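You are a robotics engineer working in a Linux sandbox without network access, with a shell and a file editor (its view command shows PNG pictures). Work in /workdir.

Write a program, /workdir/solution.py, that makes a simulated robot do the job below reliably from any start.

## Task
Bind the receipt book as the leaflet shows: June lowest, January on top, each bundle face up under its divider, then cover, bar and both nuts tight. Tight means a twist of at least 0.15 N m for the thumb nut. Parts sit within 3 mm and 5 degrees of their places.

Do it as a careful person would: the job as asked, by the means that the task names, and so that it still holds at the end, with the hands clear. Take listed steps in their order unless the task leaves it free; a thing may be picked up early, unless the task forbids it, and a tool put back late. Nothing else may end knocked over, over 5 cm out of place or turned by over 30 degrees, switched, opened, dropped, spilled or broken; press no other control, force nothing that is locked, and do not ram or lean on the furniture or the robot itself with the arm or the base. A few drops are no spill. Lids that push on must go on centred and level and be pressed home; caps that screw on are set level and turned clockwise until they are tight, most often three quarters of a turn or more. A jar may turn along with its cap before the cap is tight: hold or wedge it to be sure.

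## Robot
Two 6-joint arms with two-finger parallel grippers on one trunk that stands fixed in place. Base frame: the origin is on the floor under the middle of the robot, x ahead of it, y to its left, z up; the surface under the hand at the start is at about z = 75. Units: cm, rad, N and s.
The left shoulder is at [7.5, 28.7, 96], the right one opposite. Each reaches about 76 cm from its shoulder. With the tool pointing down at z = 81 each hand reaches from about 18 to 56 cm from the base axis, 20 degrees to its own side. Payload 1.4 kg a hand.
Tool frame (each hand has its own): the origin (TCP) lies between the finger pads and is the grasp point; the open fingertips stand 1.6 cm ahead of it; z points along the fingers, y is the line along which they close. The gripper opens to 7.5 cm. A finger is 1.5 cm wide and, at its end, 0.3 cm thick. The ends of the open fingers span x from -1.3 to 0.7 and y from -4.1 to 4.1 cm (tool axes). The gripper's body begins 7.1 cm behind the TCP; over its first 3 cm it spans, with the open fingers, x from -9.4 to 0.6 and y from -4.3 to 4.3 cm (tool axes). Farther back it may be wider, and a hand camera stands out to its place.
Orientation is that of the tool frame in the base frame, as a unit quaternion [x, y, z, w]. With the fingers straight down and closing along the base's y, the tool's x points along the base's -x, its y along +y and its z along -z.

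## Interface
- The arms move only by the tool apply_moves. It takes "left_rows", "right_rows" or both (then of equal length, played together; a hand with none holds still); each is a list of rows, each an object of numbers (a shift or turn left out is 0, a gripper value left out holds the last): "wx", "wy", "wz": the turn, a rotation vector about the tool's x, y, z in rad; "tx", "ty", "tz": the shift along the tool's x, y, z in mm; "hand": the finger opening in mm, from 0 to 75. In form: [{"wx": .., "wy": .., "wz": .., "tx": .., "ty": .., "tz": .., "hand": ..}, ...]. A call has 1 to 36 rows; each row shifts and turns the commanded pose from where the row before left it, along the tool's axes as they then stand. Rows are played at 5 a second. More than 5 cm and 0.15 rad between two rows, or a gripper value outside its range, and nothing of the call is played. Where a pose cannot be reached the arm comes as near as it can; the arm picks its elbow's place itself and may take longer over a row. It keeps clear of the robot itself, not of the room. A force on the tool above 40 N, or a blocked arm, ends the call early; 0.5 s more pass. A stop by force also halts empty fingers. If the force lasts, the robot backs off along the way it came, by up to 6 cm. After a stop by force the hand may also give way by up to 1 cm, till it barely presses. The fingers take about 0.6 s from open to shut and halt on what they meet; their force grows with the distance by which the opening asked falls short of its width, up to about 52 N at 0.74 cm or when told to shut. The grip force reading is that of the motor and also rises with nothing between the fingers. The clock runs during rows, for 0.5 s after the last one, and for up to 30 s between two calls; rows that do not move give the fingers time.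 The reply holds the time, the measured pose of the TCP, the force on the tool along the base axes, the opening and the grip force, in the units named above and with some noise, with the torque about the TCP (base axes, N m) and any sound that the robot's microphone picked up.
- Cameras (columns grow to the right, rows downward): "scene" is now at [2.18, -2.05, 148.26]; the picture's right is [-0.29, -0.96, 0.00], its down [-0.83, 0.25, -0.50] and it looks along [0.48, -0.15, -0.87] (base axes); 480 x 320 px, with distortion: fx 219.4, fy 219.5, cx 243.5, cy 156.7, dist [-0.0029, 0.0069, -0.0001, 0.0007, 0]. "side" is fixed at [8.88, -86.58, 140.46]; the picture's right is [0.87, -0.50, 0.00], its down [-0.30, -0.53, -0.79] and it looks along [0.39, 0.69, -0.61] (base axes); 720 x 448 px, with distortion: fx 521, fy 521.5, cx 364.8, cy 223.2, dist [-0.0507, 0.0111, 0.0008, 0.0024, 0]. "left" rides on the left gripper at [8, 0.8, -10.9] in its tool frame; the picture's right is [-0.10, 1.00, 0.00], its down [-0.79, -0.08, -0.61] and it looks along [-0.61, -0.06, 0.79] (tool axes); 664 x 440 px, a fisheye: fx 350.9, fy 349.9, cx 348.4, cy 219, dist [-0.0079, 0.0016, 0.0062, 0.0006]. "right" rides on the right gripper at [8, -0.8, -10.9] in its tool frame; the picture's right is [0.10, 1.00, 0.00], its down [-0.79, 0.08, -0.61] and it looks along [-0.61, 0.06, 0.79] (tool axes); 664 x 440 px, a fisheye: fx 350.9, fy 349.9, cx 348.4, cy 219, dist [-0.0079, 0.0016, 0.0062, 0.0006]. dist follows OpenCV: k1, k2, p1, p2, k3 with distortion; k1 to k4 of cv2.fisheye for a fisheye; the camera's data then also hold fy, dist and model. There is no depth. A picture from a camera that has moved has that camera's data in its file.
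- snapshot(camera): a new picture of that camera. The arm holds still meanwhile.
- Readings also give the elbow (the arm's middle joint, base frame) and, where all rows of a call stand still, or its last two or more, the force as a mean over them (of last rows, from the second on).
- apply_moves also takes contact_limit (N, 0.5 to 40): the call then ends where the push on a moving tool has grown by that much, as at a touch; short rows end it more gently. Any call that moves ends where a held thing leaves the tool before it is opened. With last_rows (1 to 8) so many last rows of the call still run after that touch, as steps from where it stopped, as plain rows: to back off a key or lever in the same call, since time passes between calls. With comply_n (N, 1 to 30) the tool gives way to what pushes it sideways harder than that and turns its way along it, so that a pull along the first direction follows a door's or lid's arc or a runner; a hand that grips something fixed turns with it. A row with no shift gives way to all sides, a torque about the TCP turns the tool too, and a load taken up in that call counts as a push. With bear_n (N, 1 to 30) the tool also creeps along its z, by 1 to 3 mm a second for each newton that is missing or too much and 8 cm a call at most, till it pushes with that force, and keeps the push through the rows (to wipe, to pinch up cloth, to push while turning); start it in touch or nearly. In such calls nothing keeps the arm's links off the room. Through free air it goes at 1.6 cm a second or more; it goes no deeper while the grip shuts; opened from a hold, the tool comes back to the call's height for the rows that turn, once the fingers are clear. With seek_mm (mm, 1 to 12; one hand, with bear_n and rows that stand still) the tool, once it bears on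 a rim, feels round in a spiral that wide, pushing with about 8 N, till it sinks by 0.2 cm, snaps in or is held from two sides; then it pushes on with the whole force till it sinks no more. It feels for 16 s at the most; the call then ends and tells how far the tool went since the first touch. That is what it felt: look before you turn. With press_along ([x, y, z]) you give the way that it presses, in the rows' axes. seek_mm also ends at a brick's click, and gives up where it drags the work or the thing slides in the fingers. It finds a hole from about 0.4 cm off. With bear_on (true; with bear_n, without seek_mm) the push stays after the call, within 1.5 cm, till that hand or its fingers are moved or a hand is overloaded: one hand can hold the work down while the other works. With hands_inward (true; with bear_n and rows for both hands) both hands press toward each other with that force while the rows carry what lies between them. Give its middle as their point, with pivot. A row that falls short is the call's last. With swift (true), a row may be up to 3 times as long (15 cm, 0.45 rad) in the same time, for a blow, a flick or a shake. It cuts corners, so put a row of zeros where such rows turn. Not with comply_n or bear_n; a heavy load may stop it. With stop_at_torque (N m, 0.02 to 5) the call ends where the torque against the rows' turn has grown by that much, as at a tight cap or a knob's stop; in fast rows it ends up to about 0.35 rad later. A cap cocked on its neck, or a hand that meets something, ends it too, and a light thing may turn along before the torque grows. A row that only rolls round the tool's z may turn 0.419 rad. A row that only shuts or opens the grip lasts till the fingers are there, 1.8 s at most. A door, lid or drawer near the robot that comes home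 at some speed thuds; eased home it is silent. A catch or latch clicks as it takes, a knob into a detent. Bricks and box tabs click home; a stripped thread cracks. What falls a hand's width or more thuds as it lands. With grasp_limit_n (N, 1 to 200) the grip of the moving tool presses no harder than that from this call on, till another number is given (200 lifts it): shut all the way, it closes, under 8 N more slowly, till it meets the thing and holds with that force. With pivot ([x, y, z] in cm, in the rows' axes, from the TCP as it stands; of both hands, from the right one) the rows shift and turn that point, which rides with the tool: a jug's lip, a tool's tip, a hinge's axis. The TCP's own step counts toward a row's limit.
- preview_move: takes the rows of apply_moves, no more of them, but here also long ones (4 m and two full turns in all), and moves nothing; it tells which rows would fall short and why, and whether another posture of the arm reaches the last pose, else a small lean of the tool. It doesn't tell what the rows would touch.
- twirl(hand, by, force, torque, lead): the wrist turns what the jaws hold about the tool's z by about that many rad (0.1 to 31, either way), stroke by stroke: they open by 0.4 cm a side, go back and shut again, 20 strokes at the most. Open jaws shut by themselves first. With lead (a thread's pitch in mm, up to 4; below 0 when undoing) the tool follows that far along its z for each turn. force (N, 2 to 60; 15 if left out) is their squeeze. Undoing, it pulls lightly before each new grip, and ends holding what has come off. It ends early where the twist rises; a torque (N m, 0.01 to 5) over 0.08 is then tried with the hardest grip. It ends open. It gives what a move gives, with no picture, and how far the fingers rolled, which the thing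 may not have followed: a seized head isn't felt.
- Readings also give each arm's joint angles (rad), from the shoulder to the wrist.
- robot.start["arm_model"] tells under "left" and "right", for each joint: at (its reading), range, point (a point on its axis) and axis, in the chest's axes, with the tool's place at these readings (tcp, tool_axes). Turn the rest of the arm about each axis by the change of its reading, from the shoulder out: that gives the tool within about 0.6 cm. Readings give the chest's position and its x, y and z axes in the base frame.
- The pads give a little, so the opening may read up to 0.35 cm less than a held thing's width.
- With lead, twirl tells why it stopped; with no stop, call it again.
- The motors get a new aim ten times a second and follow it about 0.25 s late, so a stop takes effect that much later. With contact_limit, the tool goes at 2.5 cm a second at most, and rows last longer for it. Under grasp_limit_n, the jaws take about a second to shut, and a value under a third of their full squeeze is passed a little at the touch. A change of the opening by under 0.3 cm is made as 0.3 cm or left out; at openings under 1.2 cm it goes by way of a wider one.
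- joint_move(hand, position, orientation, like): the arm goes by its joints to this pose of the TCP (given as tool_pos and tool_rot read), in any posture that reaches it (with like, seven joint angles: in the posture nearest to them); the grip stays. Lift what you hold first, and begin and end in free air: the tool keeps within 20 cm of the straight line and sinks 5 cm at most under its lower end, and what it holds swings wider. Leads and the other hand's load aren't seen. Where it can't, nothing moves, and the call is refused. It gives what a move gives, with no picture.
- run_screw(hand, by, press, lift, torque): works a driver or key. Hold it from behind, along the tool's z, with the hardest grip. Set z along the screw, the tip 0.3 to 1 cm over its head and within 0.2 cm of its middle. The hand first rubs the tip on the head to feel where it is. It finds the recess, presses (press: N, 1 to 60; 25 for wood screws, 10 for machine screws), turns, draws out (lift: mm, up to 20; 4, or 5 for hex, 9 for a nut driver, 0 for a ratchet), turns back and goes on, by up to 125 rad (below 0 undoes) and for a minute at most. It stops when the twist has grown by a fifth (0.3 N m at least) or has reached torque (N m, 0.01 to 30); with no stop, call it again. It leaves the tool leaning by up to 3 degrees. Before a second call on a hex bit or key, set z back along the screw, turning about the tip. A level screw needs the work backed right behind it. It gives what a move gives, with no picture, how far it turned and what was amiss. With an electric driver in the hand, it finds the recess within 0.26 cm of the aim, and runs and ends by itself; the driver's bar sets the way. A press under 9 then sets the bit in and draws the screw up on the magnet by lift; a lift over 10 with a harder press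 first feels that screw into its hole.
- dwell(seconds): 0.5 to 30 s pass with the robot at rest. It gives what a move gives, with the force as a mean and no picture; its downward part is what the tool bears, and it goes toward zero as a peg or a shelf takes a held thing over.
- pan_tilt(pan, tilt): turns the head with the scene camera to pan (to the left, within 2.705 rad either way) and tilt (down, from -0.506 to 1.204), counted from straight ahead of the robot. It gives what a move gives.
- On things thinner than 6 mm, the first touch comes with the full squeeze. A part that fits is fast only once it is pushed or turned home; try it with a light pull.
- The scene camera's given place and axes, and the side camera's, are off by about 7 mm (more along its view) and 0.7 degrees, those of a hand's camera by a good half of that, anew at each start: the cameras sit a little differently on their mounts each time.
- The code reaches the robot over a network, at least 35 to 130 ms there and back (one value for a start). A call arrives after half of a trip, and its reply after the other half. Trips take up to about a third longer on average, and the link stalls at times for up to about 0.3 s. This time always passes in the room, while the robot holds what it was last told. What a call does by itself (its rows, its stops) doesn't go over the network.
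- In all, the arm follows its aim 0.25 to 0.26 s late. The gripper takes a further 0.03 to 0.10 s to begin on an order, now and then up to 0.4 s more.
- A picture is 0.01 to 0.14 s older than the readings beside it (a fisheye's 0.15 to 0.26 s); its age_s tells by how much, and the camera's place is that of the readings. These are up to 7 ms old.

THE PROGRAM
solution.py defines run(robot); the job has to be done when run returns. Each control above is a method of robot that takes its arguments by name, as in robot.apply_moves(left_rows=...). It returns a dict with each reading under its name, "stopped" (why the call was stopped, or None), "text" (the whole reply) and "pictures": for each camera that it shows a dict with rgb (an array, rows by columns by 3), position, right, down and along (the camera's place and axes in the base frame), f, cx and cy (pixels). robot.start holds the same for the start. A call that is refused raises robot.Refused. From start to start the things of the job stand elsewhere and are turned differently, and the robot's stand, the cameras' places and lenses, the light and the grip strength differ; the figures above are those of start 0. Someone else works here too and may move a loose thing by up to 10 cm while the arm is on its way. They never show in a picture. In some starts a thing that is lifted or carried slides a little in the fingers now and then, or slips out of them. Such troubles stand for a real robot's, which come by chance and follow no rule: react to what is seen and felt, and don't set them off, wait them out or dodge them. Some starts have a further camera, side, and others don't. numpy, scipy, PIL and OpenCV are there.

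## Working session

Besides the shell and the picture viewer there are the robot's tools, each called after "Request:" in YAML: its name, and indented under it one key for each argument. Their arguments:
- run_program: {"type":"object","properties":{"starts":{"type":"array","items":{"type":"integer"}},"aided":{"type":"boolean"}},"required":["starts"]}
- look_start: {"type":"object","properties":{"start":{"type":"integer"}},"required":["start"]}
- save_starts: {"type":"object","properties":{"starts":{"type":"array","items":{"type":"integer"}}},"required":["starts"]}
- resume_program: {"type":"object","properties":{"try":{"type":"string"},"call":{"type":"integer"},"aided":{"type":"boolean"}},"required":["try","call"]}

Start 0 reads:
time_s: 0.0
left_tool_pos: [26.02, 7.95, 102.33]
left_tool_rot: [0.002, 1.0, 0.003, -0.001]
left_force: [-0.9, 0.6, 0.4]
left_ft_torque: [0.02, 0.04, 0.02]
left_finger_gap: 7.49
left_grasp_force: 0.1
left_joint angles: [0.737, 0.241, 0.0, 1.384, 1.524, 1.574, 0.733]
left_elbow: [12.11, 24.39, 121.58]
right_tool_pos: [31.22, -23.69, 102.09]
right_tool_rot: [-0.001, 1.0, 0.0, -0.008]
right_force: [-0.1, -0.6, 0.0]
right_ft_torque: [0.02, -0.01, -0.01]
right_finger_gap: 7.49
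right_grasp_force: 0.0
right_joint angles: [0.208, 0.141, 0.0, 1.513, 1.503, 1.567, 0.206]
right_elbow: [11.59, -28.8, 122.11]
chest position: [-0.01, 0.0, 96.0]
chest axes: [[1.0, -0.0002, 0.0], [0.0002, 1.0, 0.0], [0.0, 0.0, 1.0]]
head pan, tilt: [-0.293, 1.045]
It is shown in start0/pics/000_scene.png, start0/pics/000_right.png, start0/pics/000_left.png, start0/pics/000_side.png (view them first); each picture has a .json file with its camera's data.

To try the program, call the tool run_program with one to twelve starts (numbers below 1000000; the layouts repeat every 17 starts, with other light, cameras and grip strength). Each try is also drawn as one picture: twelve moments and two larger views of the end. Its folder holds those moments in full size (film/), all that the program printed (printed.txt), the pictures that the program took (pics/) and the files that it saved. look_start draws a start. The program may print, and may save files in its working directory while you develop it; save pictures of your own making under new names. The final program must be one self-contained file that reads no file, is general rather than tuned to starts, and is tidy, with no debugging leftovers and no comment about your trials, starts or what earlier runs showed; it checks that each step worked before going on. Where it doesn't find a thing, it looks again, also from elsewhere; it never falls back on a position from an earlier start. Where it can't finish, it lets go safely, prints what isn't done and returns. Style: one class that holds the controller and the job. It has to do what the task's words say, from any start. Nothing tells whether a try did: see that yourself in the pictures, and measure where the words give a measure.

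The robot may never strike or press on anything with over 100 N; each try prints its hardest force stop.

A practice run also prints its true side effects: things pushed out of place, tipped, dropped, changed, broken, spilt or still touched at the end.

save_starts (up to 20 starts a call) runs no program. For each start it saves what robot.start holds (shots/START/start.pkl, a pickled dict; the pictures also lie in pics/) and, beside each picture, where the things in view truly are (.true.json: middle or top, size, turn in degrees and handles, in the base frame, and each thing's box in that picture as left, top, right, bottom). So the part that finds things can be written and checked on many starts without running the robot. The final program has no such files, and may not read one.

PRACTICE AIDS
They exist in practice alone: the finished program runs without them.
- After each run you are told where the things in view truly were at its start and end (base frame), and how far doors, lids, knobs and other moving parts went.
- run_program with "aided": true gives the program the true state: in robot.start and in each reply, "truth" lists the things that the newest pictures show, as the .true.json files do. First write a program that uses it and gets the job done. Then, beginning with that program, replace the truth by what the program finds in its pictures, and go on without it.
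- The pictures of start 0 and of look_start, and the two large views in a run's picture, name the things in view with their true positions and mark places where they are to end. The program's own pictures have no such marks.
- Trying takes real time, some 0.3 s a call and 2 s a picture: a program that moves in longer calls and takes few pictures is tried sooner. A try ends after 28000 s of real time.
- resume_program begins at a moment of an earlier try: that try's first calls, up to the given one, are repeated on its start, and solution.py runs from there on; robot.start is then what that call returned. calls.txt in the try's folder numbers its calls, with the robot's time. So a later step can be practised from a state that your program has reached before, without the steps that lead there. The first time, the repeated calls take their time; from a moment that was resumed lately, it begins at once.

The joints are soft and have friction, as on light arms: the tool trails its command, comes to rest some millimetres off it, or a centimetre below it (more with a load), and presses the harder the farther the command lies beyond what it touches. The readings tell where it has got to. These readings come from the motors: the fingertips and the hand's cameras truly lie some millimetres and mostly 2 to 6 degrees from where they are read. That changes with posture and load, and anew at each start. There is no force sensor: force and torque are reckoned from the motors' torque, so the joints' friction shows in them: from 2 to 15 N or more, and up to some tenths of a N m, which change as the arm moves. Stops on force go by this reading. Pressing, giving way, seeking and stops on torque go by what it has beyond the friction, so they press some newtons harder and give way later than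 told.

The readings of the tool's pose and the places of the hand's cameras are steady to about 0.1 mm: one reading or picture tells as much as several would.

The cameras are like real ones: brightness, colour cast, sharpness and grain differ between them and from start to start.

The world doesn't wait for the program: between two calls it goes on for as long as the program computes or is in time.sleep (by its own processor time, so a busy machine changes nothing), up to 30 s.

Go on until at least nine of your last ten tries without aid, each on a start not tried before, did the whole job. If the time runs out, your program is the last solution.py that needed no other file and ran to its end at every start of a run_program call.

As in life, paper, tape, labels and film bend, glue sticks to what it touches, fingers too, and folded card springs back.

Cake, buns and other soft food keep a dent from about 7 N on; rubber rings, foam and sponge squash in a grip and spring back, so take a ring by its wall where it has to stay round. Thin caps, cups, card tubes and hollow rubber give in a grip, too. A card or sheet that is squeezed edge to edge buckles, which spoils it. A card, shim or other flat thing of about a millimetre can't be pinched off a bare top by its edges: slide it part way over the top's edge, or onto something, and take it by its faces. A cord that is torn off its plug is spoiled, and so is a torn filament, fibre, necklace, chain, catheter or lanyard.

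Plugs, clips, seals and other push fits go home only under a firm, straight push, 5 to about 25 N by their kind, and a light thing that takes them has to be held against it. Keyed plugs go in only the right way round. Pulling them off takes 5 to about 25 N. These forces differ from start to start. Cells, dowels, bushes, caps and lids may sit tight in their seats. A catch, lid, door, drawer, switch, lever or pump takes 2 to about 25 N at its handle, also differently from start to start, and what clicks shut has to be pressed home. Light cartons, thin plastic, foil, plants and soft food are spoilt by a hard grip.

```bash
cd /workdir; ls -laR . | head -50; cat start0/pics/*.json; nproc; free -g; python3 -c "import cv2, numpy, scipy; print(cv2.__version__, numpy.__version__, scipy.__version__)"
```

```text
.:
total 16
drwxr-xr-x  4 agent agent 4096 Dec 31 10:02 .
drwxr-xr-x 22 root  root  4096 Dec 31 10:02 ..
drwxr-xr-x  2 agent agent 4096 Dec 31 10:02 pics
drwxr-xr-x  3 agent agent 4096 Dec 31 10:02 start0

./pics:
total 8
drwxr-xr-x 2 agent agent 4096 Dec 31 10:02 .
drwxr-xr-x 4 agent agent 4096 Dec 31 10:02 ..

./start0:
total 12
drwxr-xr-x 3 agent agent 4096 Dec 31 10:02 .
drwxr-xr-x 4 agent agent 4096 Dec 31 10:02 ..
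drwxr-xr-x 2 agent agent 4096 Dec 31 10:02 pics

./start0/pics:
total 1568
drwxr-xr-x 2 agent agent   4096 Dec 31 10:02 .
drwxr-xr-x 3 agent agent   4096 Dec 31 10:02 ..
-rw-r--r-- 1 agent agent    271 Jan  1  1970 000_left.json
-rw-r--r-- 1 agent agent 390622 Jan  1  1970 000_left.png
-rw-r--r-- 1 agent agent    272 Jan  1  1970 000_right.json
-rw-r--r-- 1 agent agent 407653 Jan  1  1970 000_right.png
-rw-r--r-- 1 agent agent    272 Jan  1  1970 000_scene.json
-rw-r--r-- 1 agent agent 233003 Jan  1  1970 000_scene.png
-rw-r--r-- 1 agent agent    273 Jan  1  1970 000_side.json
-rw-r--r-- 1 agent agent 541920 Jan  1  1970 000_side.png
{"position": [18.12, 8.61, 113.2], "right": [0.1007, 0.9949, 0.0066], "down": [0.7889, -0.0839, 0.6087], "along": [0.6062, -0.0561, -0.7933], "f": 350.9, "cx": 348.4, "cy": 219.0, "fy": 349.9, "dist": [-0.0079, 0.0016, 0.0062, 0.0006], "model": "fisheye", "age_s": 0.166}{"position": [23.32, -24.45, 113.12], "right": [-0.0998, 0.995, 0.0019], "down": [0.7972, 0.0789, 0.5985], "along": [0.5954, 0.0612, -0.8011], "f": 350.9, "cx": 348.4, "cy": 219.0, "fy": 349.9, "dist": [-0.0079, 0.0016, 0.0062, 0.0006], "model": "fisheye", "age_s": 0.208}{"position": [2.18, -2.05, 148.26], "right": [-0.29, -0.957, 0.0], "down": [-0.8281, 0.2509, -0.5014], "along": [0.4798, -0.1454, -0.8652], "f": 219.4, "cx": 243.5, "cy": 156.7, "fy": 219.5, "dist": [-0.0029, 0.0069, -0.0001, 0.0007, 0], "model": "radial", "age_s": 0.053}{"position": [8.88, -86.58, 140.46], "right": [0.8685, -0.4956, 0.0], "down": [-0.3008, -0.5272, -0.7947], "along": [0.3939, 0.6902, -0.607], "f": 521.0, "cx": 364.8, "cy": 223.2, "fy": 521.5, "dist": [-0.0507, 0.0111, 0.0008, 0.0024, 0], "model": "radial", "age_s": 0.081}2
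               total        used        free      shared  buff/cache   available
Mem:               3           0           3           0           0           3
Swap:              0           0           0
4.12.0 2.3.5 1.16.1
```

View /workdir/start0/pics/000_scene.png

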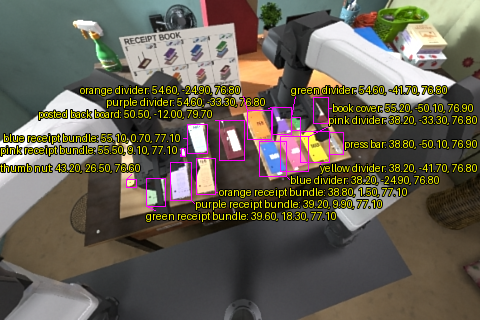

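View /workdir/start0/pics/000_right.png

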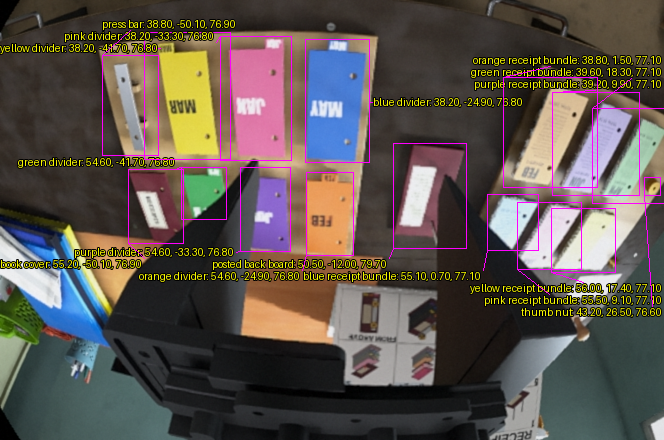

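View /workdir/start0/pics/000_left.png

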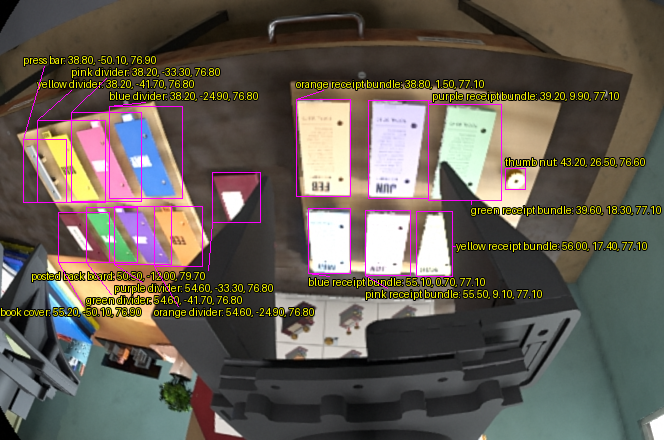

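View /workdir/start0/pics/000_side.png

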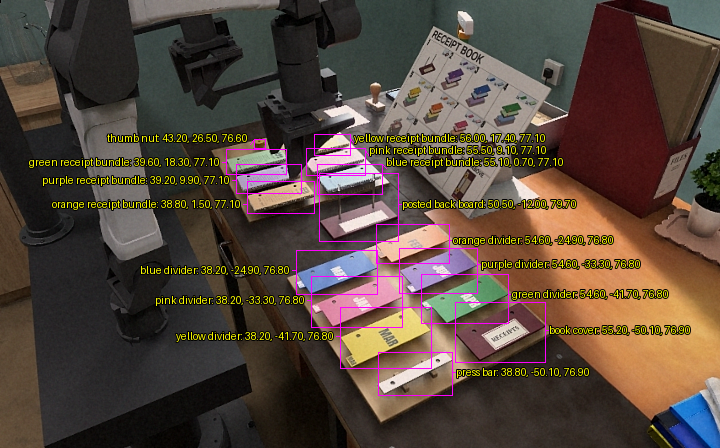

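Request:
save_starts:
  starts: [0,1,2,3,4,5,6,7,8,9,10,11,12,13,14,15,16]

```text
shots/0: start.pkl, pics/000_scene.true.json, pics/000_right.true.json, pics/000_left.true.json, pics/000_side.true.json
shots/1: start.pkl, pics/000_scene.true.json, pics/000_right.true.json, pics/000_left.true.json, pics/000_side.true.json
shots/2: start.pkl, pics/000_scene.true.json, pics/000_right.true.json, pics/000_left.true.json, pics/000_side.true.json
shots/3: start.pkl, pics/000_scene.true.json, pics/000_right.true.json, pics/000_left.true.json, pics/000_side.true.json
shots/4: start.pkl, pics/000_scene.true.json, pics/000_right.true.json, pics/000_left.true.json, pics/000_side.true.json
shots/5: start.pkl, pics/000_scene.true.json, pics/000_right.true.json, pics/000_left.true.json, pics/000_side.true.json
shots/6: start.pkl, pics/000_scene.true.json, pics/000_right.true.json, pics/000_left.true.json, pics/000_side.true.json
shots/7: start.pkl, pics/000_scene.true.json, pics/000_right.true.json, pics/000_left.true.json, pics/000_side.true.json
shots/8: start.pkl, pics/000_scene.true.json, pics/000_right.true.json, pics/000_left.true.json, pics/000_side.true.json
shots/9: start.pkl, pics/000_scene.true.json, pics/000_right.true.json, pics/000_left.true.json, pics/000_side.true.json
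shots/10: start.pkl, pics/000_scene.true.json, pics/000_right.true.json, pics/000_left.true.json, pics/000_side.true.json
shots/11: start.pkl, pics/000_scene.true.json, pics/000_right.true.json, pics/000_left.true.json, pics/000_side.true.json
shots/12: start.pkl, pics/000_scene.true.json, pics/000_right.true.json, pics/000_left.true.json, pics/000_side.true.json
shots/13: start.pkl, pics/000_scene.true.json, pics/000_right.true.json, pics/000_left.true.json, pics/000_side.true.json
shots/14: start.pkl, pics/000_scene.true.json, pics/000_right.true.json, pics/000_left.true.json, pics/000_side.true.json
shots/15: start.pkl, pics/000_scene.true.json, pics/000_right.true.json, pics/000_left.true.json, pics/000_side.true.json
shots/16: start.pkl, pics/000_scene.true.json, pics/000_right.true.json, pics/000_left.true.json, pics/000_side.true.json
```

```bash
cd /workdir; ls shots/0 shots/0/pics; cat shots/0/pics/000_side.true.json; echo; cat shots/0/pics/000_left.true.json; python3 -c "
import pickle
d=pickle.load(open('shots/0/start.pkl','rb'))
for k,v in d.items():
    if k=='pictures':
        for c,p in v.items(): print(c,{a:(b if a!='rgb' else b.shape) for a,b in p.items()})
    else: print(k,':',v)
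"
```

```text
shots/0:
pics
start.pkl

shots/0/pics:
000_left.json
000_left.png
000_left.true.json
000_right.json
000_right.png
000_right.true.json
000_scene.json
000_scene.png
000_scene.true.json
000_side.json
000_side.png
000_side.true.json
{"time_s": 0.0, "things": [{"name": "posted back board", "centre": [50.5, -12.0, 79.7], "size": [6.6, 15.0, 9.3], "yaw": -90.0, "tilt": 0, "foot_top_z": [75.0, 84.3], "box": [319, 173, 398, 241]}, {"name": "purple receipt bundle", "centre": [39.2, 9.9, 77.1], "size": [5.8, 13.2, 0.9], "yaw": -93.0, "tilt": 0, "foot_top_z": [76.7, 77.6], "box": [236, 164, 301, 193]}, {"name": "purple divider", "centre": [54.6, -33.3, 76.8], "size": [5.8, 14.4, 0.2], "yaw": -90.0, "tilt": 0, "foot_top_z": [76.7, 76.9], "box": [399, 248, 477, 293]}, {"name": "blue receipt bundle", "centre": [55.1, 0.7, 77.1], "size": [5.8, 13.2, 0.9], "yaw": -93.0, "tilt": 0, "foot_top_z": [76.7, 77.6], "box": [317, 164, 382, 194]}, {"name": "blue divider", "centre": [38.2, -24.9, 76.8], "size": [5.8, 14.4, 0.2], "yaw": -90.0, "tilt": 0, "foot_top_z": [76.7, 76.9], "box": [296, 250, 377, 294]}, {"name": "green receipt bundle", "centre": [39.6, 18.3, 77.1], "size": [5.8, 13.2, 0.9], "yaw": -93.0, "tilt": 0, "foot_top_z": [76.7, 77.6], "box": [226, 149, 286, 174]}, {"name": "green divider", "centre": [54.6, -41.7, 76.8], "size": [5.8, 14.4, 0.2], "yaw": -90.0, "tilt": 0, "foot_top_z": [76.7, 76.9], "box": [421, 274, 508, 323]}, {"name": "yellow receipt bundle", "centre": [56.0, 17.4, 77.1], "size": [5.8, 13.2, 0.9], "yaw": -93.0, "tilt": 0, "foot_top_z": [76.7, 77.6], "box": [314, 134, 350, 155]}, {"name": "yellow divider", "centre": [38.2, -41.7, 76.8], "size": [5.8, 14.4, 0.2], "yaw": -90.0, "tilt": 0, "foot_top_z": [76.7, 76.9], "box": [340, 307, 431, 368]}, {"name":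 "orange receipt bundle", "centre": [38.8, 1.5, 77.1], "size": [5.8, 13.2, 0.9], "yaw": -93.0, "tilt": 0, "foot_top_z": [76.7, 77.6], "box": [247, 181, 314, 213]}, {"name": "orange divider", "centre": [54.6, -24.9, 76.8], "size": [5.8, 14.4, 0.2], "yaw": -90.0, "tilt": 0, "foot_top_z": [76.7, 76.9], "box": [376, 224, 449, 263]}, {"name": "pink receipt bundle", "centre": [55.5, 9.1, 77.1], "size": [5.8, 13.2, 0.9], "yaw": -93.0, "tilt": 0, "foot_top_z": [76.7, 77.6], "box": [306, 148, 365, 175]}, {"name": "pink divider", "centre": [38.2, -33.3, 76.8], "size": [5.8, 14.4, 0.2], "yaw": -90.0, "tilt": 0, "foot_top_z": [76.7, 76.9], "box": [311, 276, 402, 327]}, {"name": "book cover", "centre": [55.2, -50.1, 76.9], "size": [6.0, 13.6, 0.4], "yaw": -90.0, "tilt": 0, "foot_top_z": [76.7, 77.1], "box": [455, 302, 545, 362]}, {"name": "press bar", "centre": [38.8, -50.1, 76.9], "size": [1.8, 12.0, 0.4], "yaw": -90.0, "tilt": 0, "foot_top_z": [76.7, 77.1], "box": [378, 352, 452, 395]}, {"name": "thumb nut", "centre": [43.2, 26.5, 76.6], "size": [2.5, 2.4, 1.6], "yaw": -93.0, "tilt": 0, "foot_top_z": [75.8, 77.4], "box": [254, 139, 265, 148]}]}
{"time_s": 0.0, "things": [{"name": "posted back board", "centre": [50.5, -12.0, 79.7], "size": [6.6, 15.0, 9.3], "yaw": -90.0, "tilt": 0, "foot_top_z": [75.0, 84.3], "box": [212, 172, 260, 222]}, {"name": "purple receipt bundle", "centre": [39.2, 9.9, 77.1], "size": [5.8, 13.2, 0.9], "yaw": -93.0, "tilt": 0, "foot_top_z": [76.7, 77.6], "box": [368, 100, 428, 198]}, {"name": "purple divider", "centre": [54.6, -33.3, 76.8], "size": [5.8, 14.4, 0.2], "yaw": -90.0, "tilt": 0, "foot_top_z": [76.7, 76.9], "box": [114, 206, 171, 264]}, {"name": "blue receipt bundle", "centre": [55.1, 0.7, 77.1], "size": [5.8, 13.2, 0.9], "yaw": -93.0, "tilt": 0, "foot_top_z":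 [76.7, 77.6], "box": [308, 208, 350, 273]}, {"name": "blue divider", "centre": [38.2, -24.9, 76.8], "size": [5.8, 14.4, 0.2], "yaw": -90.0, "tilt": 0, "foot_top_z": [76.7, 76.9], "box": [109, 106, 182, 198]}, {"name": "green receipt bundle", "centre": [39.6, 18.3, 77.1], "size": [5.8, 13.2, 0.9], "yaw": -93.0, "tilt": 0, "foot_top_z": [76.7, 77.6], "box": [428, 104, 501, 200]}, {"name": "green divider", "centre": [54.6, -41.7, 76.8], "size": [5.8, 14.4, 0.2], "yaw": -90.0, "tilt": 0, "foot_top_z": [76.7, 76.9], "box": [86, 207, 137, 262]}, {"name": "yellow receipt bundle", "centre": [56.0, 17.4, 77.1], "size": [5.8, 13.2, 0.9], "yaw": -93.0, "tilt": 0, "foot_top_z": [76.7, 77.6], "box": [416, 211, 452, 276]}, {"name": "yellow divider", "centre": [38.2, -41.7, 76.8], "size": [5.8, 14.4, 0.2], "yaw": -90.0, "tilt": 0, "foot_top_z": [76.7, 76.9], "box": [37, 120, 105, 202]}, {"name": "orange receipt bundle", "centre": [38.8, 1.5, 77.1], "size": [5.8, 13.2, 0.9], "yaw": -93.0, "tilt": 0, "foot_top_z": [76.7, 77.6], "box": [296, 99, 350, 196]}, {"name": "orange divider", "centre": [54.6, -24.9, 76.8], "size": [5.8, 14.4, 0.2], "yaw": -90.0, "tilt": 0, "foot_top_z": [76.7, 76.9], "box": [154, 206, 202, 266]}, {"name": "pink receipt bundle", "centre": [55.5, 9.1, 77.1], "size": [5.8, 13.2, 0.9], "yaw": -93.0, "tilt": 0, "foot_top_z": [76.7, 77.6], "box": [365, 210, 410, 275]}, {"name": "pink divider", "centre": [38.2, -33.3, 76.8], "size": [5.8, 14.4, 0.2], "yaw": -90.0, "tilt": 0, "foot_top_z": [76.7, 76.9], "box": [71, 112, 141, 201]}, {"name": "book cover", "centre": [55.2, -50.1, 76.9], "size": [6.0, 13.6, 0.4], "yaw": -90.0, "tilt": 0, "foot_top_z": [76.7, 77.1], "box": [58, 212, 109, 262]}, {"name": "press bar", "centre": [38.8, -50.1, 76.9], "size": [1.8, 12.0, 0.4], "yaw":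 -90.0, "tilt": 0, "foot_top_z": [76.7, 77.1], "box": [23, 139, 66, 202]}, {"name": "thumb nut", "centre": [43.2, 26.5, 76.6], "size": [2.5, 2.4, 1.6], "yaw": -93.0, "tilt": 0, "foot_top_z": [75.8, 77.4], "box": [505, 168, 525, 189]}]}stopped : None
text : time_s: 0.0
left_tool_pos: [26.02, 7.95, 102.33]
left_tool_rot: [0.002, 1.0, 0.003, -0.001]
left_force: [-0.9, 0.6, 0.4]
left_ft_torque: [0.02, 0.04, 0.02]
left_finger_gap: 7.49
left_grasp_force: 0.1
left_joint angles: [0.737, 0.241, 0.0, 1.384, 1.524, 1.574, 0.733]
left_elbow: [12.11, 24.39, 121.58]
right_tool_pos: [31.22, -23.69, 102.09]
right_tool_rot: [-0.001, 1.0, 0.0, -0.008]
right_force: [-0.1, -0.6, 0.0]
right_ft_torque: [0.02, -0.01, -0.01]
right_finger_gap: 7.49
right_grasp_force: 0.0
right_joint angles: [0.208, 0.141, 0.0, 1.513, 1.503, 1.567, 0.206]
right_elbow: [11.59, -28.8, 122.11]
chest position: [-0.01, 0.0, 96.0]
chest axes: [[1.0, -0.0002, 0.0], [0.0002, 1.0, 0.0], [0.0, 0.0, 1.0]]
head pan, tilt: [-0.293, 1.045]
time_s : 0.0
left_tool_pos : [26.02, 7.95, 102.33]
left_tool_rot : [0.002, 1.0, 0.003, -0.001]
left_force : [-0.9, 0.6, 0.4]
left_ft_torque : [0.02, 0.04, 0.02]
left_finger_gap : 7.49
left_grasp_force : 0.1
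left_joint angles : [0.737, 0.241, 0.0, 1.384, 1.524, 1.574, 0.733]
left_elbow : [12.11, 24.39, 121.58]
right_tool_pos : [31.22, -23.69, 102.09]
right_tool_rot : [-0.001, 1.0, 0.0, -0.008]
right_force : [-0.1, -0.6, 0.0]
right_ft_torque : [0.02, -0.01, -0.01]
right_finger_gap : 7.49
right_grasp_force : 0.0
right_joint angles : [0.208, 0.141, 0.0, 1.513, 1.503, 1.567, 0.206]
right_elbow : [11.59, -28.8, 122.11]
chest position : [-0.01, 0.0, 96.0]
chest axes : [[1.0, -0.0002, 0.0], [0.0002, 1.0, 0.0], [0.0, 0.0, 1.0]]
head pan, tilt : [-0.293, 1.045]
scene {'position': array([  2.18,  -2.05, 148.26]), 'right': array([-0.29 , -0.957,  0.   ]), 'down': array([-0.8281,  0.2509, -0.5014]), 'along': array([ 0.4798, -0.1454, -0.8652]), 'f': 219.4, 'cx': 243.5, 'cy': 156.7, 'fy': 219.5, 'dist': array([-0.0029,  0.0069, -0.0001,  0.0007,  0.    ]), 'model': 'radial', 'age_s': 0.053, 'rgb': (320, 480, 3)}
right {'position': array([ 23.32, -24.45, 113.12]), 'right': array([-0.0998,  0.995 ,  0.0019]), 'down': array([0.7972, 0.0789, 0.5985]), 'along': array([ 0.5954,  0.0612, -0.8011]), 'f': 350.9, 'cx': 348.4, 'cy': 219.0, 'fy': 349.9, 'dist': array([-0.0079,  0.0016,  0.0062,  0.0006]), 'model': 'fisheye', 'age_s': 0.208, 'rgb': (440, 664, 3)}
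left {'position': array([ 18.12,   8.61, 113.2 ]), 'right': array([0.1007, 0.9949, 0.0066]), 'down': array([ 0.7889, -0.0839,  0.6087]), 'along': array([ 0.6062, -0.0561, -0.7933]), 'f': 350.9, 'cx': 348.4, 'cy': 219.0, 'fy': 349.9, 'dist': array([-0.0079,  0.0016,  0.0062,  0.0006]), 'model': 'fisheye', 'age_s': 0.166, 'rgb': (440, 664, 3)}
side {'position': array([  8.88, -86.58, 140.46]), 'right': array([ 0.8685, -0.4956,  0.    ]), 'down': array([-0.3008, -0.5272, -0.7947]), 'along': array([ 0.3939,  0.6902, -0.607 ]), 'f': 521.0, 'cx': 364.8, 'cy': 223.2, 'fy': 521.5, 'dist': array([-0.0507,  0.0111,  0.0008,  0.0024,  0.    ]), 'model': 'radial', 'age_s': 0.081, 'rgb': (448, 720, 3)}
arm_model : {'left': {'at': [0.73705, 0.24051, 0.0, 1.38335, 1.5242, 1.57516, 0.73304], 'range': [[-2.58309, 3.01942], [-1.53589, 2.05949], [0.0, 0.0], [0.03491, 3.05433], [-1.53589, 1.53589], [0.03491, 3.10669], [-2.05949, 2.05949]], 'point': [[6.0, 30.0, -4.09], [7.48, 28.65, 0.0], [7.48, 28.65, 0.0], [12.13, 24.43, 25.64], [30.48, 7.77, 30.33], [33.38, 5.15, 22.91], [30.44, 7.83, 19.4]], 'axis': [[0.0, 0.0, -1.0], [0.6722, 0.7404, 0.0], [0.0, 0.0, 0.0], [0.6722, 0.7404, 0.0], [0.6722, 0.7404, 0.0], [0.7404, -0.6722, -0.0064], [0.0018, -0.0075, 1.0]], 'slides': [False, False, False, False, False, False, False], 'tcp': [26.02, 7.94, 6.31], 'tool_axes': [[-1.0, 0.004, 0.0019], [0.004, 1.0, 0.0075], [-0.0018, 0.0075, -1.0]]}, 'right': {'at': [0.20822, 0.14207, 0.0, 1.51303, 1.50203, 1.56696, 0.20665], 'range': [[-2.58309, 3.01942], [-1.53589, 2.05949], [0.0, 0.0], [0.03491, 3.05433], [-1.53589, 1.53589], [0.03491, 3.10669], [-2.05949, 2.05949]], 'point': [[6.0, -30.0, -4.09], [7.96, -29.58, 0.0], [7.96, -29.58, 0.0], [11.61, -28.81, 26.13], [35.99, -23.66, 30.05], [39.75, -22.87, 22.59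], [35.82, -23.69, 19.12]], 'axis': [[0.0, 0.0, 1.0], [-0.2067, 0.9784, 0.0], [0.0, 0.0, 0.0], [-0.2067, 0.9784, 0.0], [-0.2067, 0.9784, 0.0], [-0.9783, -0.2066, 0.0155], [-0.0159, 0.0005, -0.9999]], 'slides': [False, False, False, False, False, False, False], 'tcp': [31.22, -23.69, 6.09], 'tool_axes': [[-0.9999, -0.0015, 0.0159], [-0.0015, 1.0, 0.0005], [-0.0159, 0.0005, -0.9999]]}}
```

```bash
cd /workdir; mkdir -p tools v; cat > tools/lay.py <<'E'
import json,glob,pickle,sys
for s in range(17):
    T={}
    for f in glob.glob(f'shots/{s}/pics/*.true.json'):
        for t in json.load(open(f))['things']:
            T[(t['name'],tuple(t['centre']))]=t
    d=pickle.load(open(f'shots/{s}/start.pkl','rb'))
    print('== start',s,list(d['pictures']), d['left_tool_pos'],d['right_tool_pos'],d['head pan, tilt'],d['chest position'], [ (c,p['rgb'].shape[:2],p['f']) for c,p in d['pictures'].items()])
    for k in sorted(T):
        t=T[k]; print('   ',t['name'],t['centre'],t['size'],t['yaw'],t['tilt'],t['foot_top_z'], {a:b for a,b in t.items() if a not in('name','centre','size','yaw','tilt','foot_top_z','box')})
E
python3 tools/lay.py | head -120
```

```text
== start 0 ['scene', 'right', 'left', 'side'] [26.02, 7.95, 102.33] [31.22, -23.69, 102.09] [-0.293, 1.045] [-0.01, 0.0, 96.0] [('scene', (320, 480), 219.4), ('right', (440, 664), 350.9), ('left', (440, 664), 350.9), ('side', (448, 720), 521.0)]
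    blue divider [38.2, -24.9, 76.8] [5.8, 14.4, 0.2] -90.0 0 [76.7, 76.9] {}
    blue receipt bundle [55.1, 0.7, 77.1] [5.8, 13.2, 0.9] -93.0 0 [76.7, 77.6] {}
    book cover [55.2, -50.1, 76.9] [6.0, 13.6, 0.4] -90.0 0 [76.7, 77.1] {}
    green divider [54.6, -41.7, 76.8] [5.8, 14.4, 0.2] -90.0 0 [76.7, 76.9] {}
    green receipt bundle [39.6, 18.3, 77.1] [5.8, 13.2, 0.9] -93.0 0 [76.7, 77.6] {}
    orange divider [54.6, -24.9, 76.8] [5.8, 14.4, 0.2] -90.0 0 [76.7, 76.9] {}
    orange receipt bundle [38.8, 1.5, 77.1] [5.8, 13.2, 0.9] -93.0 0 [76.7, 77.6] {}
    pink divider [38.2, -33.3, 76.8] [5.8, 14.4, 0.2] -90.0 0 [76.7, 76.9] {}
    pink receipt bundle [55.5, 9.1, 77.1] [5.8, 13.2, 0.9] -93.0 0 [76.7, 77.6] {}
    posted back board [50.5, -12.0, 79.7] [6.6, 15.0, 9.3] -90.0 0 [75.0, 84.3] {}
    press bar [38.8, -50.1, 76.9] [1.8, 12.0, 0.4] -90.0 0 [76.7, 77.1] {}
    purple divider [54.6, -33.3, 76.8] [5.8, 14.4, 0.2] -90.0 0 [76.7, 76.9] {}
    purple receipt bundle [39.2, 9.9, 77.1] [5.8, 13.2, 0.9] -93.0 0 [76.7, 77.6] {}
    thumb nut [43.2, 26.5, 76.6] [2.5, 2.4, 1.6] -93.0 0 [75.8, 77.4] {}
    yellow divider [38.2, -41.7, 76.8] [5.8, 14.4, 0.2] -90.0 0 [76.7, 76.9] {}
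    yellow receipt bundle [56.0, 17.4, 77.1] [5.8, 13.2, 0.9] -93.0 0 [76.7, 77.6] {}
== start 1 ['scene', 'right', 'left', 'side'] [30.6, 29.82, 102.07] [29.36, -30.65, 102.09] [-0.365, 1.049] [-0.0, 0.01, 95.99] [('scene', (320, 480), 221.2), ('right', (440, 664), 350.9), ('left', (440, 664), 350.9), ('side', (448, 720), 506.7)]
    blue divider [38.2, -29.9, 76.8] [5.8, 14.4, 0.2] -90.0 0 [76.7, 76.9] {}
    blue receipt bundle [53.9, -5.1, 77.1] [5.8, 13.2, 0.9] -91.0 0 [76.7, 77.6] {}
    book cover [55.2, -55.1, 76.9] [6.0, 13.6, 0.4] -90.0 0 [76.7, 77.1] {}
    green divider [54.6, -46.7, 76.8] [5.8, 14.4, 0.2] -90.0 0 [76.7, 76.9] {}
    green receipt bundle [37.8, 12.0, 77.1] [5.8, 13.2, 0.9] -91.0 0 [76.7, 77.6] {}
    orange divider [54.6, -29.9, 76.8] [5.8, 14.4, 0.2] -90.0 0 [76.7, 76.9] {}
    orange receipt bundle [37.5, -4.8, 77.1] [5.8, 13.2, 0.9] -91.0 0 [76.7, 77.6] {}
    pink divider [38.2, -38.3, 76.8] [5.8, 14.4, 0.2] -90.0 0 [76.7, 76.9] {}
    pink receipt bundle [54.1, 3.3, 77.1] [5.8, 13.2, 0.9] -91.0 0 [76.7, 77.6] {}
    posted back board [50.5, -17.0, 79.7] [6.6, 15.0, 9.3] -90.0 0 [75.0, 84.3] {}
    press bar [38.8, -55.1, 76.9] [1.8, 12.0, 0.4] -90.0 0 [76.7, 77.1] {}
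    purple divider [54.6, -38.3, 76.8] [5.8, 14.4, 0.2] -90.0 0 [76.7, 76.9] {}
    purple receipt bundle [37.7, 3.6, 77.1] [5.8, 13.2, 0.9] -91.0 0 [76.7, 77.6] {}
    thumb nut [41.2, 20.3, 76.6] [2.5, 2.4, 1.6] -91.0 0 [75.8, 77.4] {}
    yellow divider [38.2, -46.7, 76.8] [5.8, 14.4, 0.2] -90.0 0 [76.7, 76.9] {}
    yellow receipt bundle [54.2, 11.7, 77.1] [5.8, 13.2, 0.9] -91.0 0 [76.7, 77.6] {}
== start 2 ['scene', 'right', 'left', 'side'] [30.65, 30.01, 102.04] [27.56, -18.32, 102.15] [-0.049, 1.051] [-0.01, -0.01, 96.0] [('scene', (320, 480), 188.0), ('right', (440, 664), 350.9), ('left', (440, 664), 350.9), ('side', (448, 720), 545.6)]
    blue divider [28.2, -19.9, 76.8] [5.8, 14.4, 0.2] -90.0 0 [76.7, 76.9] {}
    blue receipt bundle [44.4, 5.4, 77.1] [5.8, 13.2, 0.9] -90.0 0 [76.7, 77.6] {}
    book cover [45.2, -45.1, 76.9] [6.0, 13.6, 0.4] -90.0 0 [76.7, 77.1] {}
    green divider [44.6, -36.7, 76.8] [5.8, 14.4, 0.2] -90.0 0 [76.7, 76.9] {}
    green receipt bundle [28.0, 22.3, 77.1] [5.8, 13.2, 0.9] -90.0 0 [76.7, 77.6] {}
    orange divider [44.6, -19.9, 76.8] [5.8, 14.4, 0.2] -90.0 0 [76.7, 76.9] {}
    orange receipt bundle [28.0, 5.5, 77.1] [5.8, 13.2, 0.9] -90.0 0 [76.7, 77.6] {}
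    pink divider [28.2, -28.3, 76.8] [5.8, 14.4, 0.2] -90.0 0 [76.7, 76.9] {}
    pink receipt bundle [44.4, 13.8, 77.1] [5.8, 13.2, 0.9] -90.0 0 [76.7, 77.6] {}
    posted back board [40.5, -7.0, 79.7] [6.6, 15.0, 9.3] -90.0 0 [75.0, 84.3] {}
    press bar [28.8, -45.1, 76.9] [1.8, 12.0, 0.4] -90.0 0 [76.7, 77.1] {}
    purple divider [44.6, -28.3, 76.8] [5.8, 14.4, 0.2] -90.0 0 [76.7, 76.9] {}
    purple receipt bundle [28.0, 13.9, 77.1] [5.8, 13.2, 0.9] -90.0 0 [76.7, 77.6] {}
    thumb nut [31.3, 30.7, 76.6] [2.5, 2.4, 1.6] -90.0 0 [75.8, 77.4] {}
    yellow divider [28.2, -36.7, 76.8] [5.8, 14.4, 0.2] -90.0 0 [76.7, 76.9] {}
    yellow receipt bundle [44.4, 22.2, 77.1] [5.8, 13.2, 0.9] -90.0 0 [76.7, 77.6] {}
== start 3 ['scene', 'right', 'left', 'side'] [26.02, 8.11, 102.1] [32.14, -22.85, 102.06] [-0.099, 1.077] [-0.02, 0.0, 96.01] [('scene', (320, 480), 243.4), ('right', (440, 664), 350.9), ('left', (440, 664), 350.9), ('side', (448, 720), 481.2)]
    blue divider [33.2, -19.9, 76.8] [5.8, 14.4, 0.2] -90.0 0 [76.7, 76.9] {}
    blue receipt bundle [50.2, 5.9, 77.1] [5.8, 13.2, 0.9] -90.0 0 [76.7, 77.6] {}
    book cover [50.2, -45.1, 76.9] [6.0, 13.6, 0.4] -90.0 0 [76.7, 77.1] {}
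    green divider [49.6, -36.7, 76.8] [5.8, 14.4, 0.2] -90.0 0 [76.7, 76.9] {}
    green receipt bundle [33.8, 22.7, 77.1] [5.8, 13.2, 0.9] -90.0 0 [76.7, 77.6] {}
    orange divider [49.6, -19.9, 76.8] [5.8, 14.4, 0.2] -90.0 0 [76.7, 76.9] {}
    orange receipt bundle [33.8, 5.9, 77.1] [5.8, 13.2, 0.9] -90.0 0 [76.7, 77.6] {}
    pink divider [33.2, -28.3, 76.8] [5.8, 14.4, 0.2] -90.0 0 [76.7, 76.9] {}
    pink receipt bundle [50.2, 14.3, 77.1] [5.8, 13.2, 0.9] -90.0 0 [76.7, 77.6] {}
    posted back board [45.5, -7.0, 79.7] [6.6, 15.0, 9.3] -90.0 0 [75.0, 84.3] {}
    press bar [33.8, -45.1, 76.9] [1.8, 12.0, 0.4] -90.0 0 [76.7, 77.1] {}
    purple divider [49.6, -28.3, 76.8] [5.8, 14.4, 0.2] -90.0 0 [76.7, 76.9] {}
    purple receipt bundle [33.8, 14.3, 77.1] [5.8, 13.2, 0.9] -90.0 0 [76.7, 77.6] {}
    thumb nut [37.0, 31.1, 76.6] [2.5, 2.4, 1.6] -90.0 0 [75.8, 77.4] {}
    yellow divider [33.2, -36.7, 76.8] [5.8, 14.4, 0.2] -90.0 0 [76.7, 76.9] {}
    yellow receipt bundle [50.2, 22.7, 77.1] [5.8, 13.2, 0.9] -90.0 0 [76.7, 77.6] {}
== start 4 ['scene', 'right', 'left', 'side'] [26.1, 8.27, 102.09] [28.4, -17.6, 102.09] [-0.183, 1.114] [0.01, 0.02, 96.0] [('scene', (320, 480), 252.1), ('right', (440, 664), 350.9), ('left', (440, 664), 350.9), ('side', (448, 720), 489.8)]
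    blue divider [28.2, -19.9, 76.8] [5.8, 14.4, 0.2] -90.0 0 [76.7, 76.9] {}
    blue receipt bundle [46.2, 5.5, 77.1] [5.8, 13.2, 0.9] -89.0 0 [76.7, 77.6] {}
    book cover [45.2, -45.1, 76.9] [6.0, 13.6, 0.4] -90.0 0 [76.7, 77.1] {}
    green divider [44.6, -36.7, 76.8] [5.8, 14.4, 0.2] -90.0 0 [76.7, 76.9] {}
    green receipt bundle [29.5, 22.0, 77.1] [5.8, 13.2, 0.9] -89.0 0 [76.7, 77.6] {}
    orange divider [44.6, -19.9, 76.8] [5.8, 14.4, 0.2] -90.0 0 [76.7, 76.9] {}
    orange receipt bundle [29.8, 5.2, 77.1] [5.8, 13.2, 0.9] -89.0 0 [76.7, 77.6] {}
    pink divider [28.2, -28.3, 76.8] [5.8, 14.4, 0.2] -90.0 0 [76.7, 76.9] {}
    pink receipt bundle [46.0, 13.9, 77.1] [5.8, 13.2, 0.9] -89.0 0 [76.7, 77.6] {}
    posted back board [40.5, -7.0, 79.7] [6.6, 15.0, 9.3] -90.0 0 [75.0, 84.3] {}
    press bar [28.8, -45.1, 76.9] [1.8, 12.0, 0.4] -90.0 0 [76.7, 77.1] {}
    purple divider [44.6, -28.3, 76.8] [5.8, 14.4, 0.2] -90.0 0 [76.7, 76.9] {}
    purple receipt bundle [29.6, 13.6, 77.1] [5.8, 13.2, 0.9] -89.0 0 [76.7, 77.6] {}
    thumb nut [32.5, 30.5, 76.6] [2.5, 2.4, 1.6] -89.0 0 [75.8, 77.4] {}
    yellow divider [28.2, -36.7, 76.8] [5.8, 14.4, 0.2] -90.0 0 [76.7, 76.9] {}
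    yellow receipt bundle [45.9, 22.3, 77.1] [5.8, 13.2, 0.9] -89.0 0 [76.7, 77.6] {}
== start 5 ['scene', 'right', 'left', 'side'] [30.68, 29.85, 102.07] [27.39, -28.41, 102.09] [-0.33, 1.08] [-0.0, 0.0, 96.01] [('scene', (320, 480), 239.8), ('right', (440, 664), 350.9), ('left', (440, 664), 350.9), ('side', (448, 720), 529.8)]
    blue divider [33.2, -29.9, 76.8] [5.8, 14.4, 0.2] -90.0 0 [76.7, 76.9] {}
    blue receipt bundle [49.8, -4.4, 77.1] [5.8, 13.2, 0.9] -90.0 0 [76.7, 77.6] {}
    book cover [50.2, -55.1, 76.9] [6.0, 13.6, 0.4] -90.0 0 [76.7, 77.1] {}
    green divider [49.6, -46.7, 76.8] [5.8, 14.4, 0.2] -90.0 0 [76.7, 76.9] {}
    green receipt bundle [33.4, 12.5, 77.1] [5.8, 13.2, 0.9] -90.0 0 [76.7, 77.6] {}
    orange divider [49.6, -29.9, 76.8] [5.8, 14.4, 0.2] -90.0 0 [76.7, 76.9] {}
    orange receipt bundle [33.4, -4.3, 77.1] [5.8, 13.2, 0.9] -90.0 0 [76.7, 77.6] {}
    pink divider [33.2, -38.3, 76.8] [5.8, 14.4, 0.2] -90.0 0 [76.7, 76.9] {}
    pink receipt bundle [49.8, 4.0, 77.1] [5.8, 13.2, 0.9] -90.0 0 [76.7, 77.6] {}
    posted back board [45.5, -17.0, 79.7] [6.6, 15.0, 9.3] -90.0 0 [75.0, 84.3] {}
    press bar [33.8, -55.1, 76.9] [1.8, 12.0, 0.4] -90.0 0 [76.7, 77.1] {}
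    purple divider [49.6, -38.3, 76.8] [5.8, 14.4, 0.2] -90.0 0 [76.7, 76.9] {}
    purple receipt bundle [33.4, 4.1, 77.1] [5.8, 13.2, 0.9] -90.0 0 [76.7, 77.6] {}
    thumb nut [36.6, 20.8, 76.6] [2.5, 2.4, 1.6] -90.0 0 [75.8, 77.4] {}
    yellow divider [33.2, -46.7, 76.8] [5.8, 14.4, 0.2] -90.0 0 [76.7, 76.9] {}
    yellow receipt bundle [49.8, 12.4, 77.1] [5.8, 13.2, 0.9] -90.0 0 [76.7, 77.6] {}
== start 6 ['scene', 'right', 'left', 'side'] [26.29, 7.24, 102.15] [28.59, -16.7, 102.06] [-0.175, 1.127] [0.01, 0.0, 96.02] [('scene', (320, 480), 198.3), ('right', (440, 664), 350.9), ('left', (440, 664), 350.9), ('side', (448, 720), 482.2)]
    blue divider [28.2, -19.9, 76.8] [5.8, 14.4, 0.2] -90.0 0 [76.7, 76.9] {}
    blue receipt bundle [44.4, 6.6, 77.1] [5.8, 13.2, 0.9] -87.0 0 [76.7, 77.6] {}
    book cover [45.2, -45.1, 76.9] [6.0, 13.6, 0.4] -90.0 0 [76.7, 77.1] {}
    green divider [44.6, -36.7, 76.8] [5.8, 14.4, 0.2] -90.0 0 [76.7, 76.9] {}
    green receipt bundle [27.3, 22.7, 77.1] [5.8, 13.2, 0.9] -87.0 0 [76.7, 77.6] {}
    orange divider [44.6, -19.9, 76.8] [5.8, 14.4, 0.2] -90.0 0 [76.7, 76.9] {}
    orange receipt bundle [28.0, 5.9, 77.1] [5.8, 13.2, 0.9] -87.0 0 [76.7, 77.6] {}
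    pink divider [28.2, -28.3, 76.8] [5.8, 14.4, 0.2] -90.0 0 [76.7, 76.9] {}
    pink receipt bundle [44.0, 15.0, 77.1] [5.8, 13.2, 0.9] -87.0 0 [76.7, 77.6] {}
    posted back board [40.5, -7.0, 79.7] [6.6, 15.0, 9.3] -90.0 0 [75.0, 84.3] {}
    press bar [28.8, -45.1, 76.9] [1.8, 12.0, 0.4] -90.0 0 [76.7, 77.1] {}
    purple divider [44.6, -28.3, 76.8] [5.8, 14.4, 0.2] -90.0 0 [76.7, 76.9] {}
    purple receipt bundle [27.7, 14.3, 77.1] [5.8, 13.2, 0.9] -87.0 0 [76.7, 77.6] {}
    thumb nut [30.1, 31.2, 76.6] [2.5, 2.4, 1.6] -87.0 0 [75.8, 77.4] {}
    yellow divider [28.2, -36.7, 76.8] [5.8, 14.4, 0.2] -90.0 0 [76.7, 76.9] {}
    yellow receipt bundle [43.7, 23.4, 77.1] [5.8, 13.2, 0.9] -87.0 0 [76.7, 77.6] {}
== start 7 ['scene', 'right', 'left', 'side'] [26.06, 8.44, 102.1] [30.2, -14.35, 102.07] [-0.002, 1.171] [0.0, -0.0, 96.01] [('scene', (320, 480), 189.8), ('right', (440, 664), 350.9), ('left', (440, 664), 350.9), ('side', (448, 720), 498.9)]Traceback (most recent call last):
  File "/workdir/tools/lay.py", line 8, in <module>
    print('== start',s,list(d['pictures']), d['left_tool_pos'],d['right_tool_pos'],d['head pan, tilt'],d['chest position'], [ (c,p['rgb'].shape[:2],p['f']) for c,p in d['pictures'].items()])
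    ~~~~~^^^^^^^^^^^^^^^^^^^^^^^^^^^^^^^^^^^^^^^^^^^^^^^^^^^^^^^^^^^^^^^^^^^^^^^^^^^^^^^^^^^^^^^^^^^^^^^^^^^^^^^^^^^^^^^^^^^^^^^^^^^^^^^^^^^^^^^^^^^^^^^^^^^^^^^^^^^^^^^^^^^^^^^^^^^^^^^^^^^^^
BrokenPipeError: [Errno 32] Broken pipe
```

```bash
cd /workdir; python3 -c "
from PIL import Image
im=Image.open('shots/0/pics/000_side.png').crop((200,10,600,440)); im.resize((1200,1290),Image.LANCZOS).save('v/a.png')
im=Image.open('shots/0/pics/000_left.png'); im.resize((1328,880),Image.LANCZOS).save('v/b.png')
im=Image.open('shots/0/pics/000_right.png'); im.resize((1328,880),Image.LANCZOS).save('v/c.png')
im=Image.open('shots/0/pics/000_scene.png'); im.resize((1440,960),Image.LANCZOS).save('v/d.png')
"
```

```text
(no output)
```

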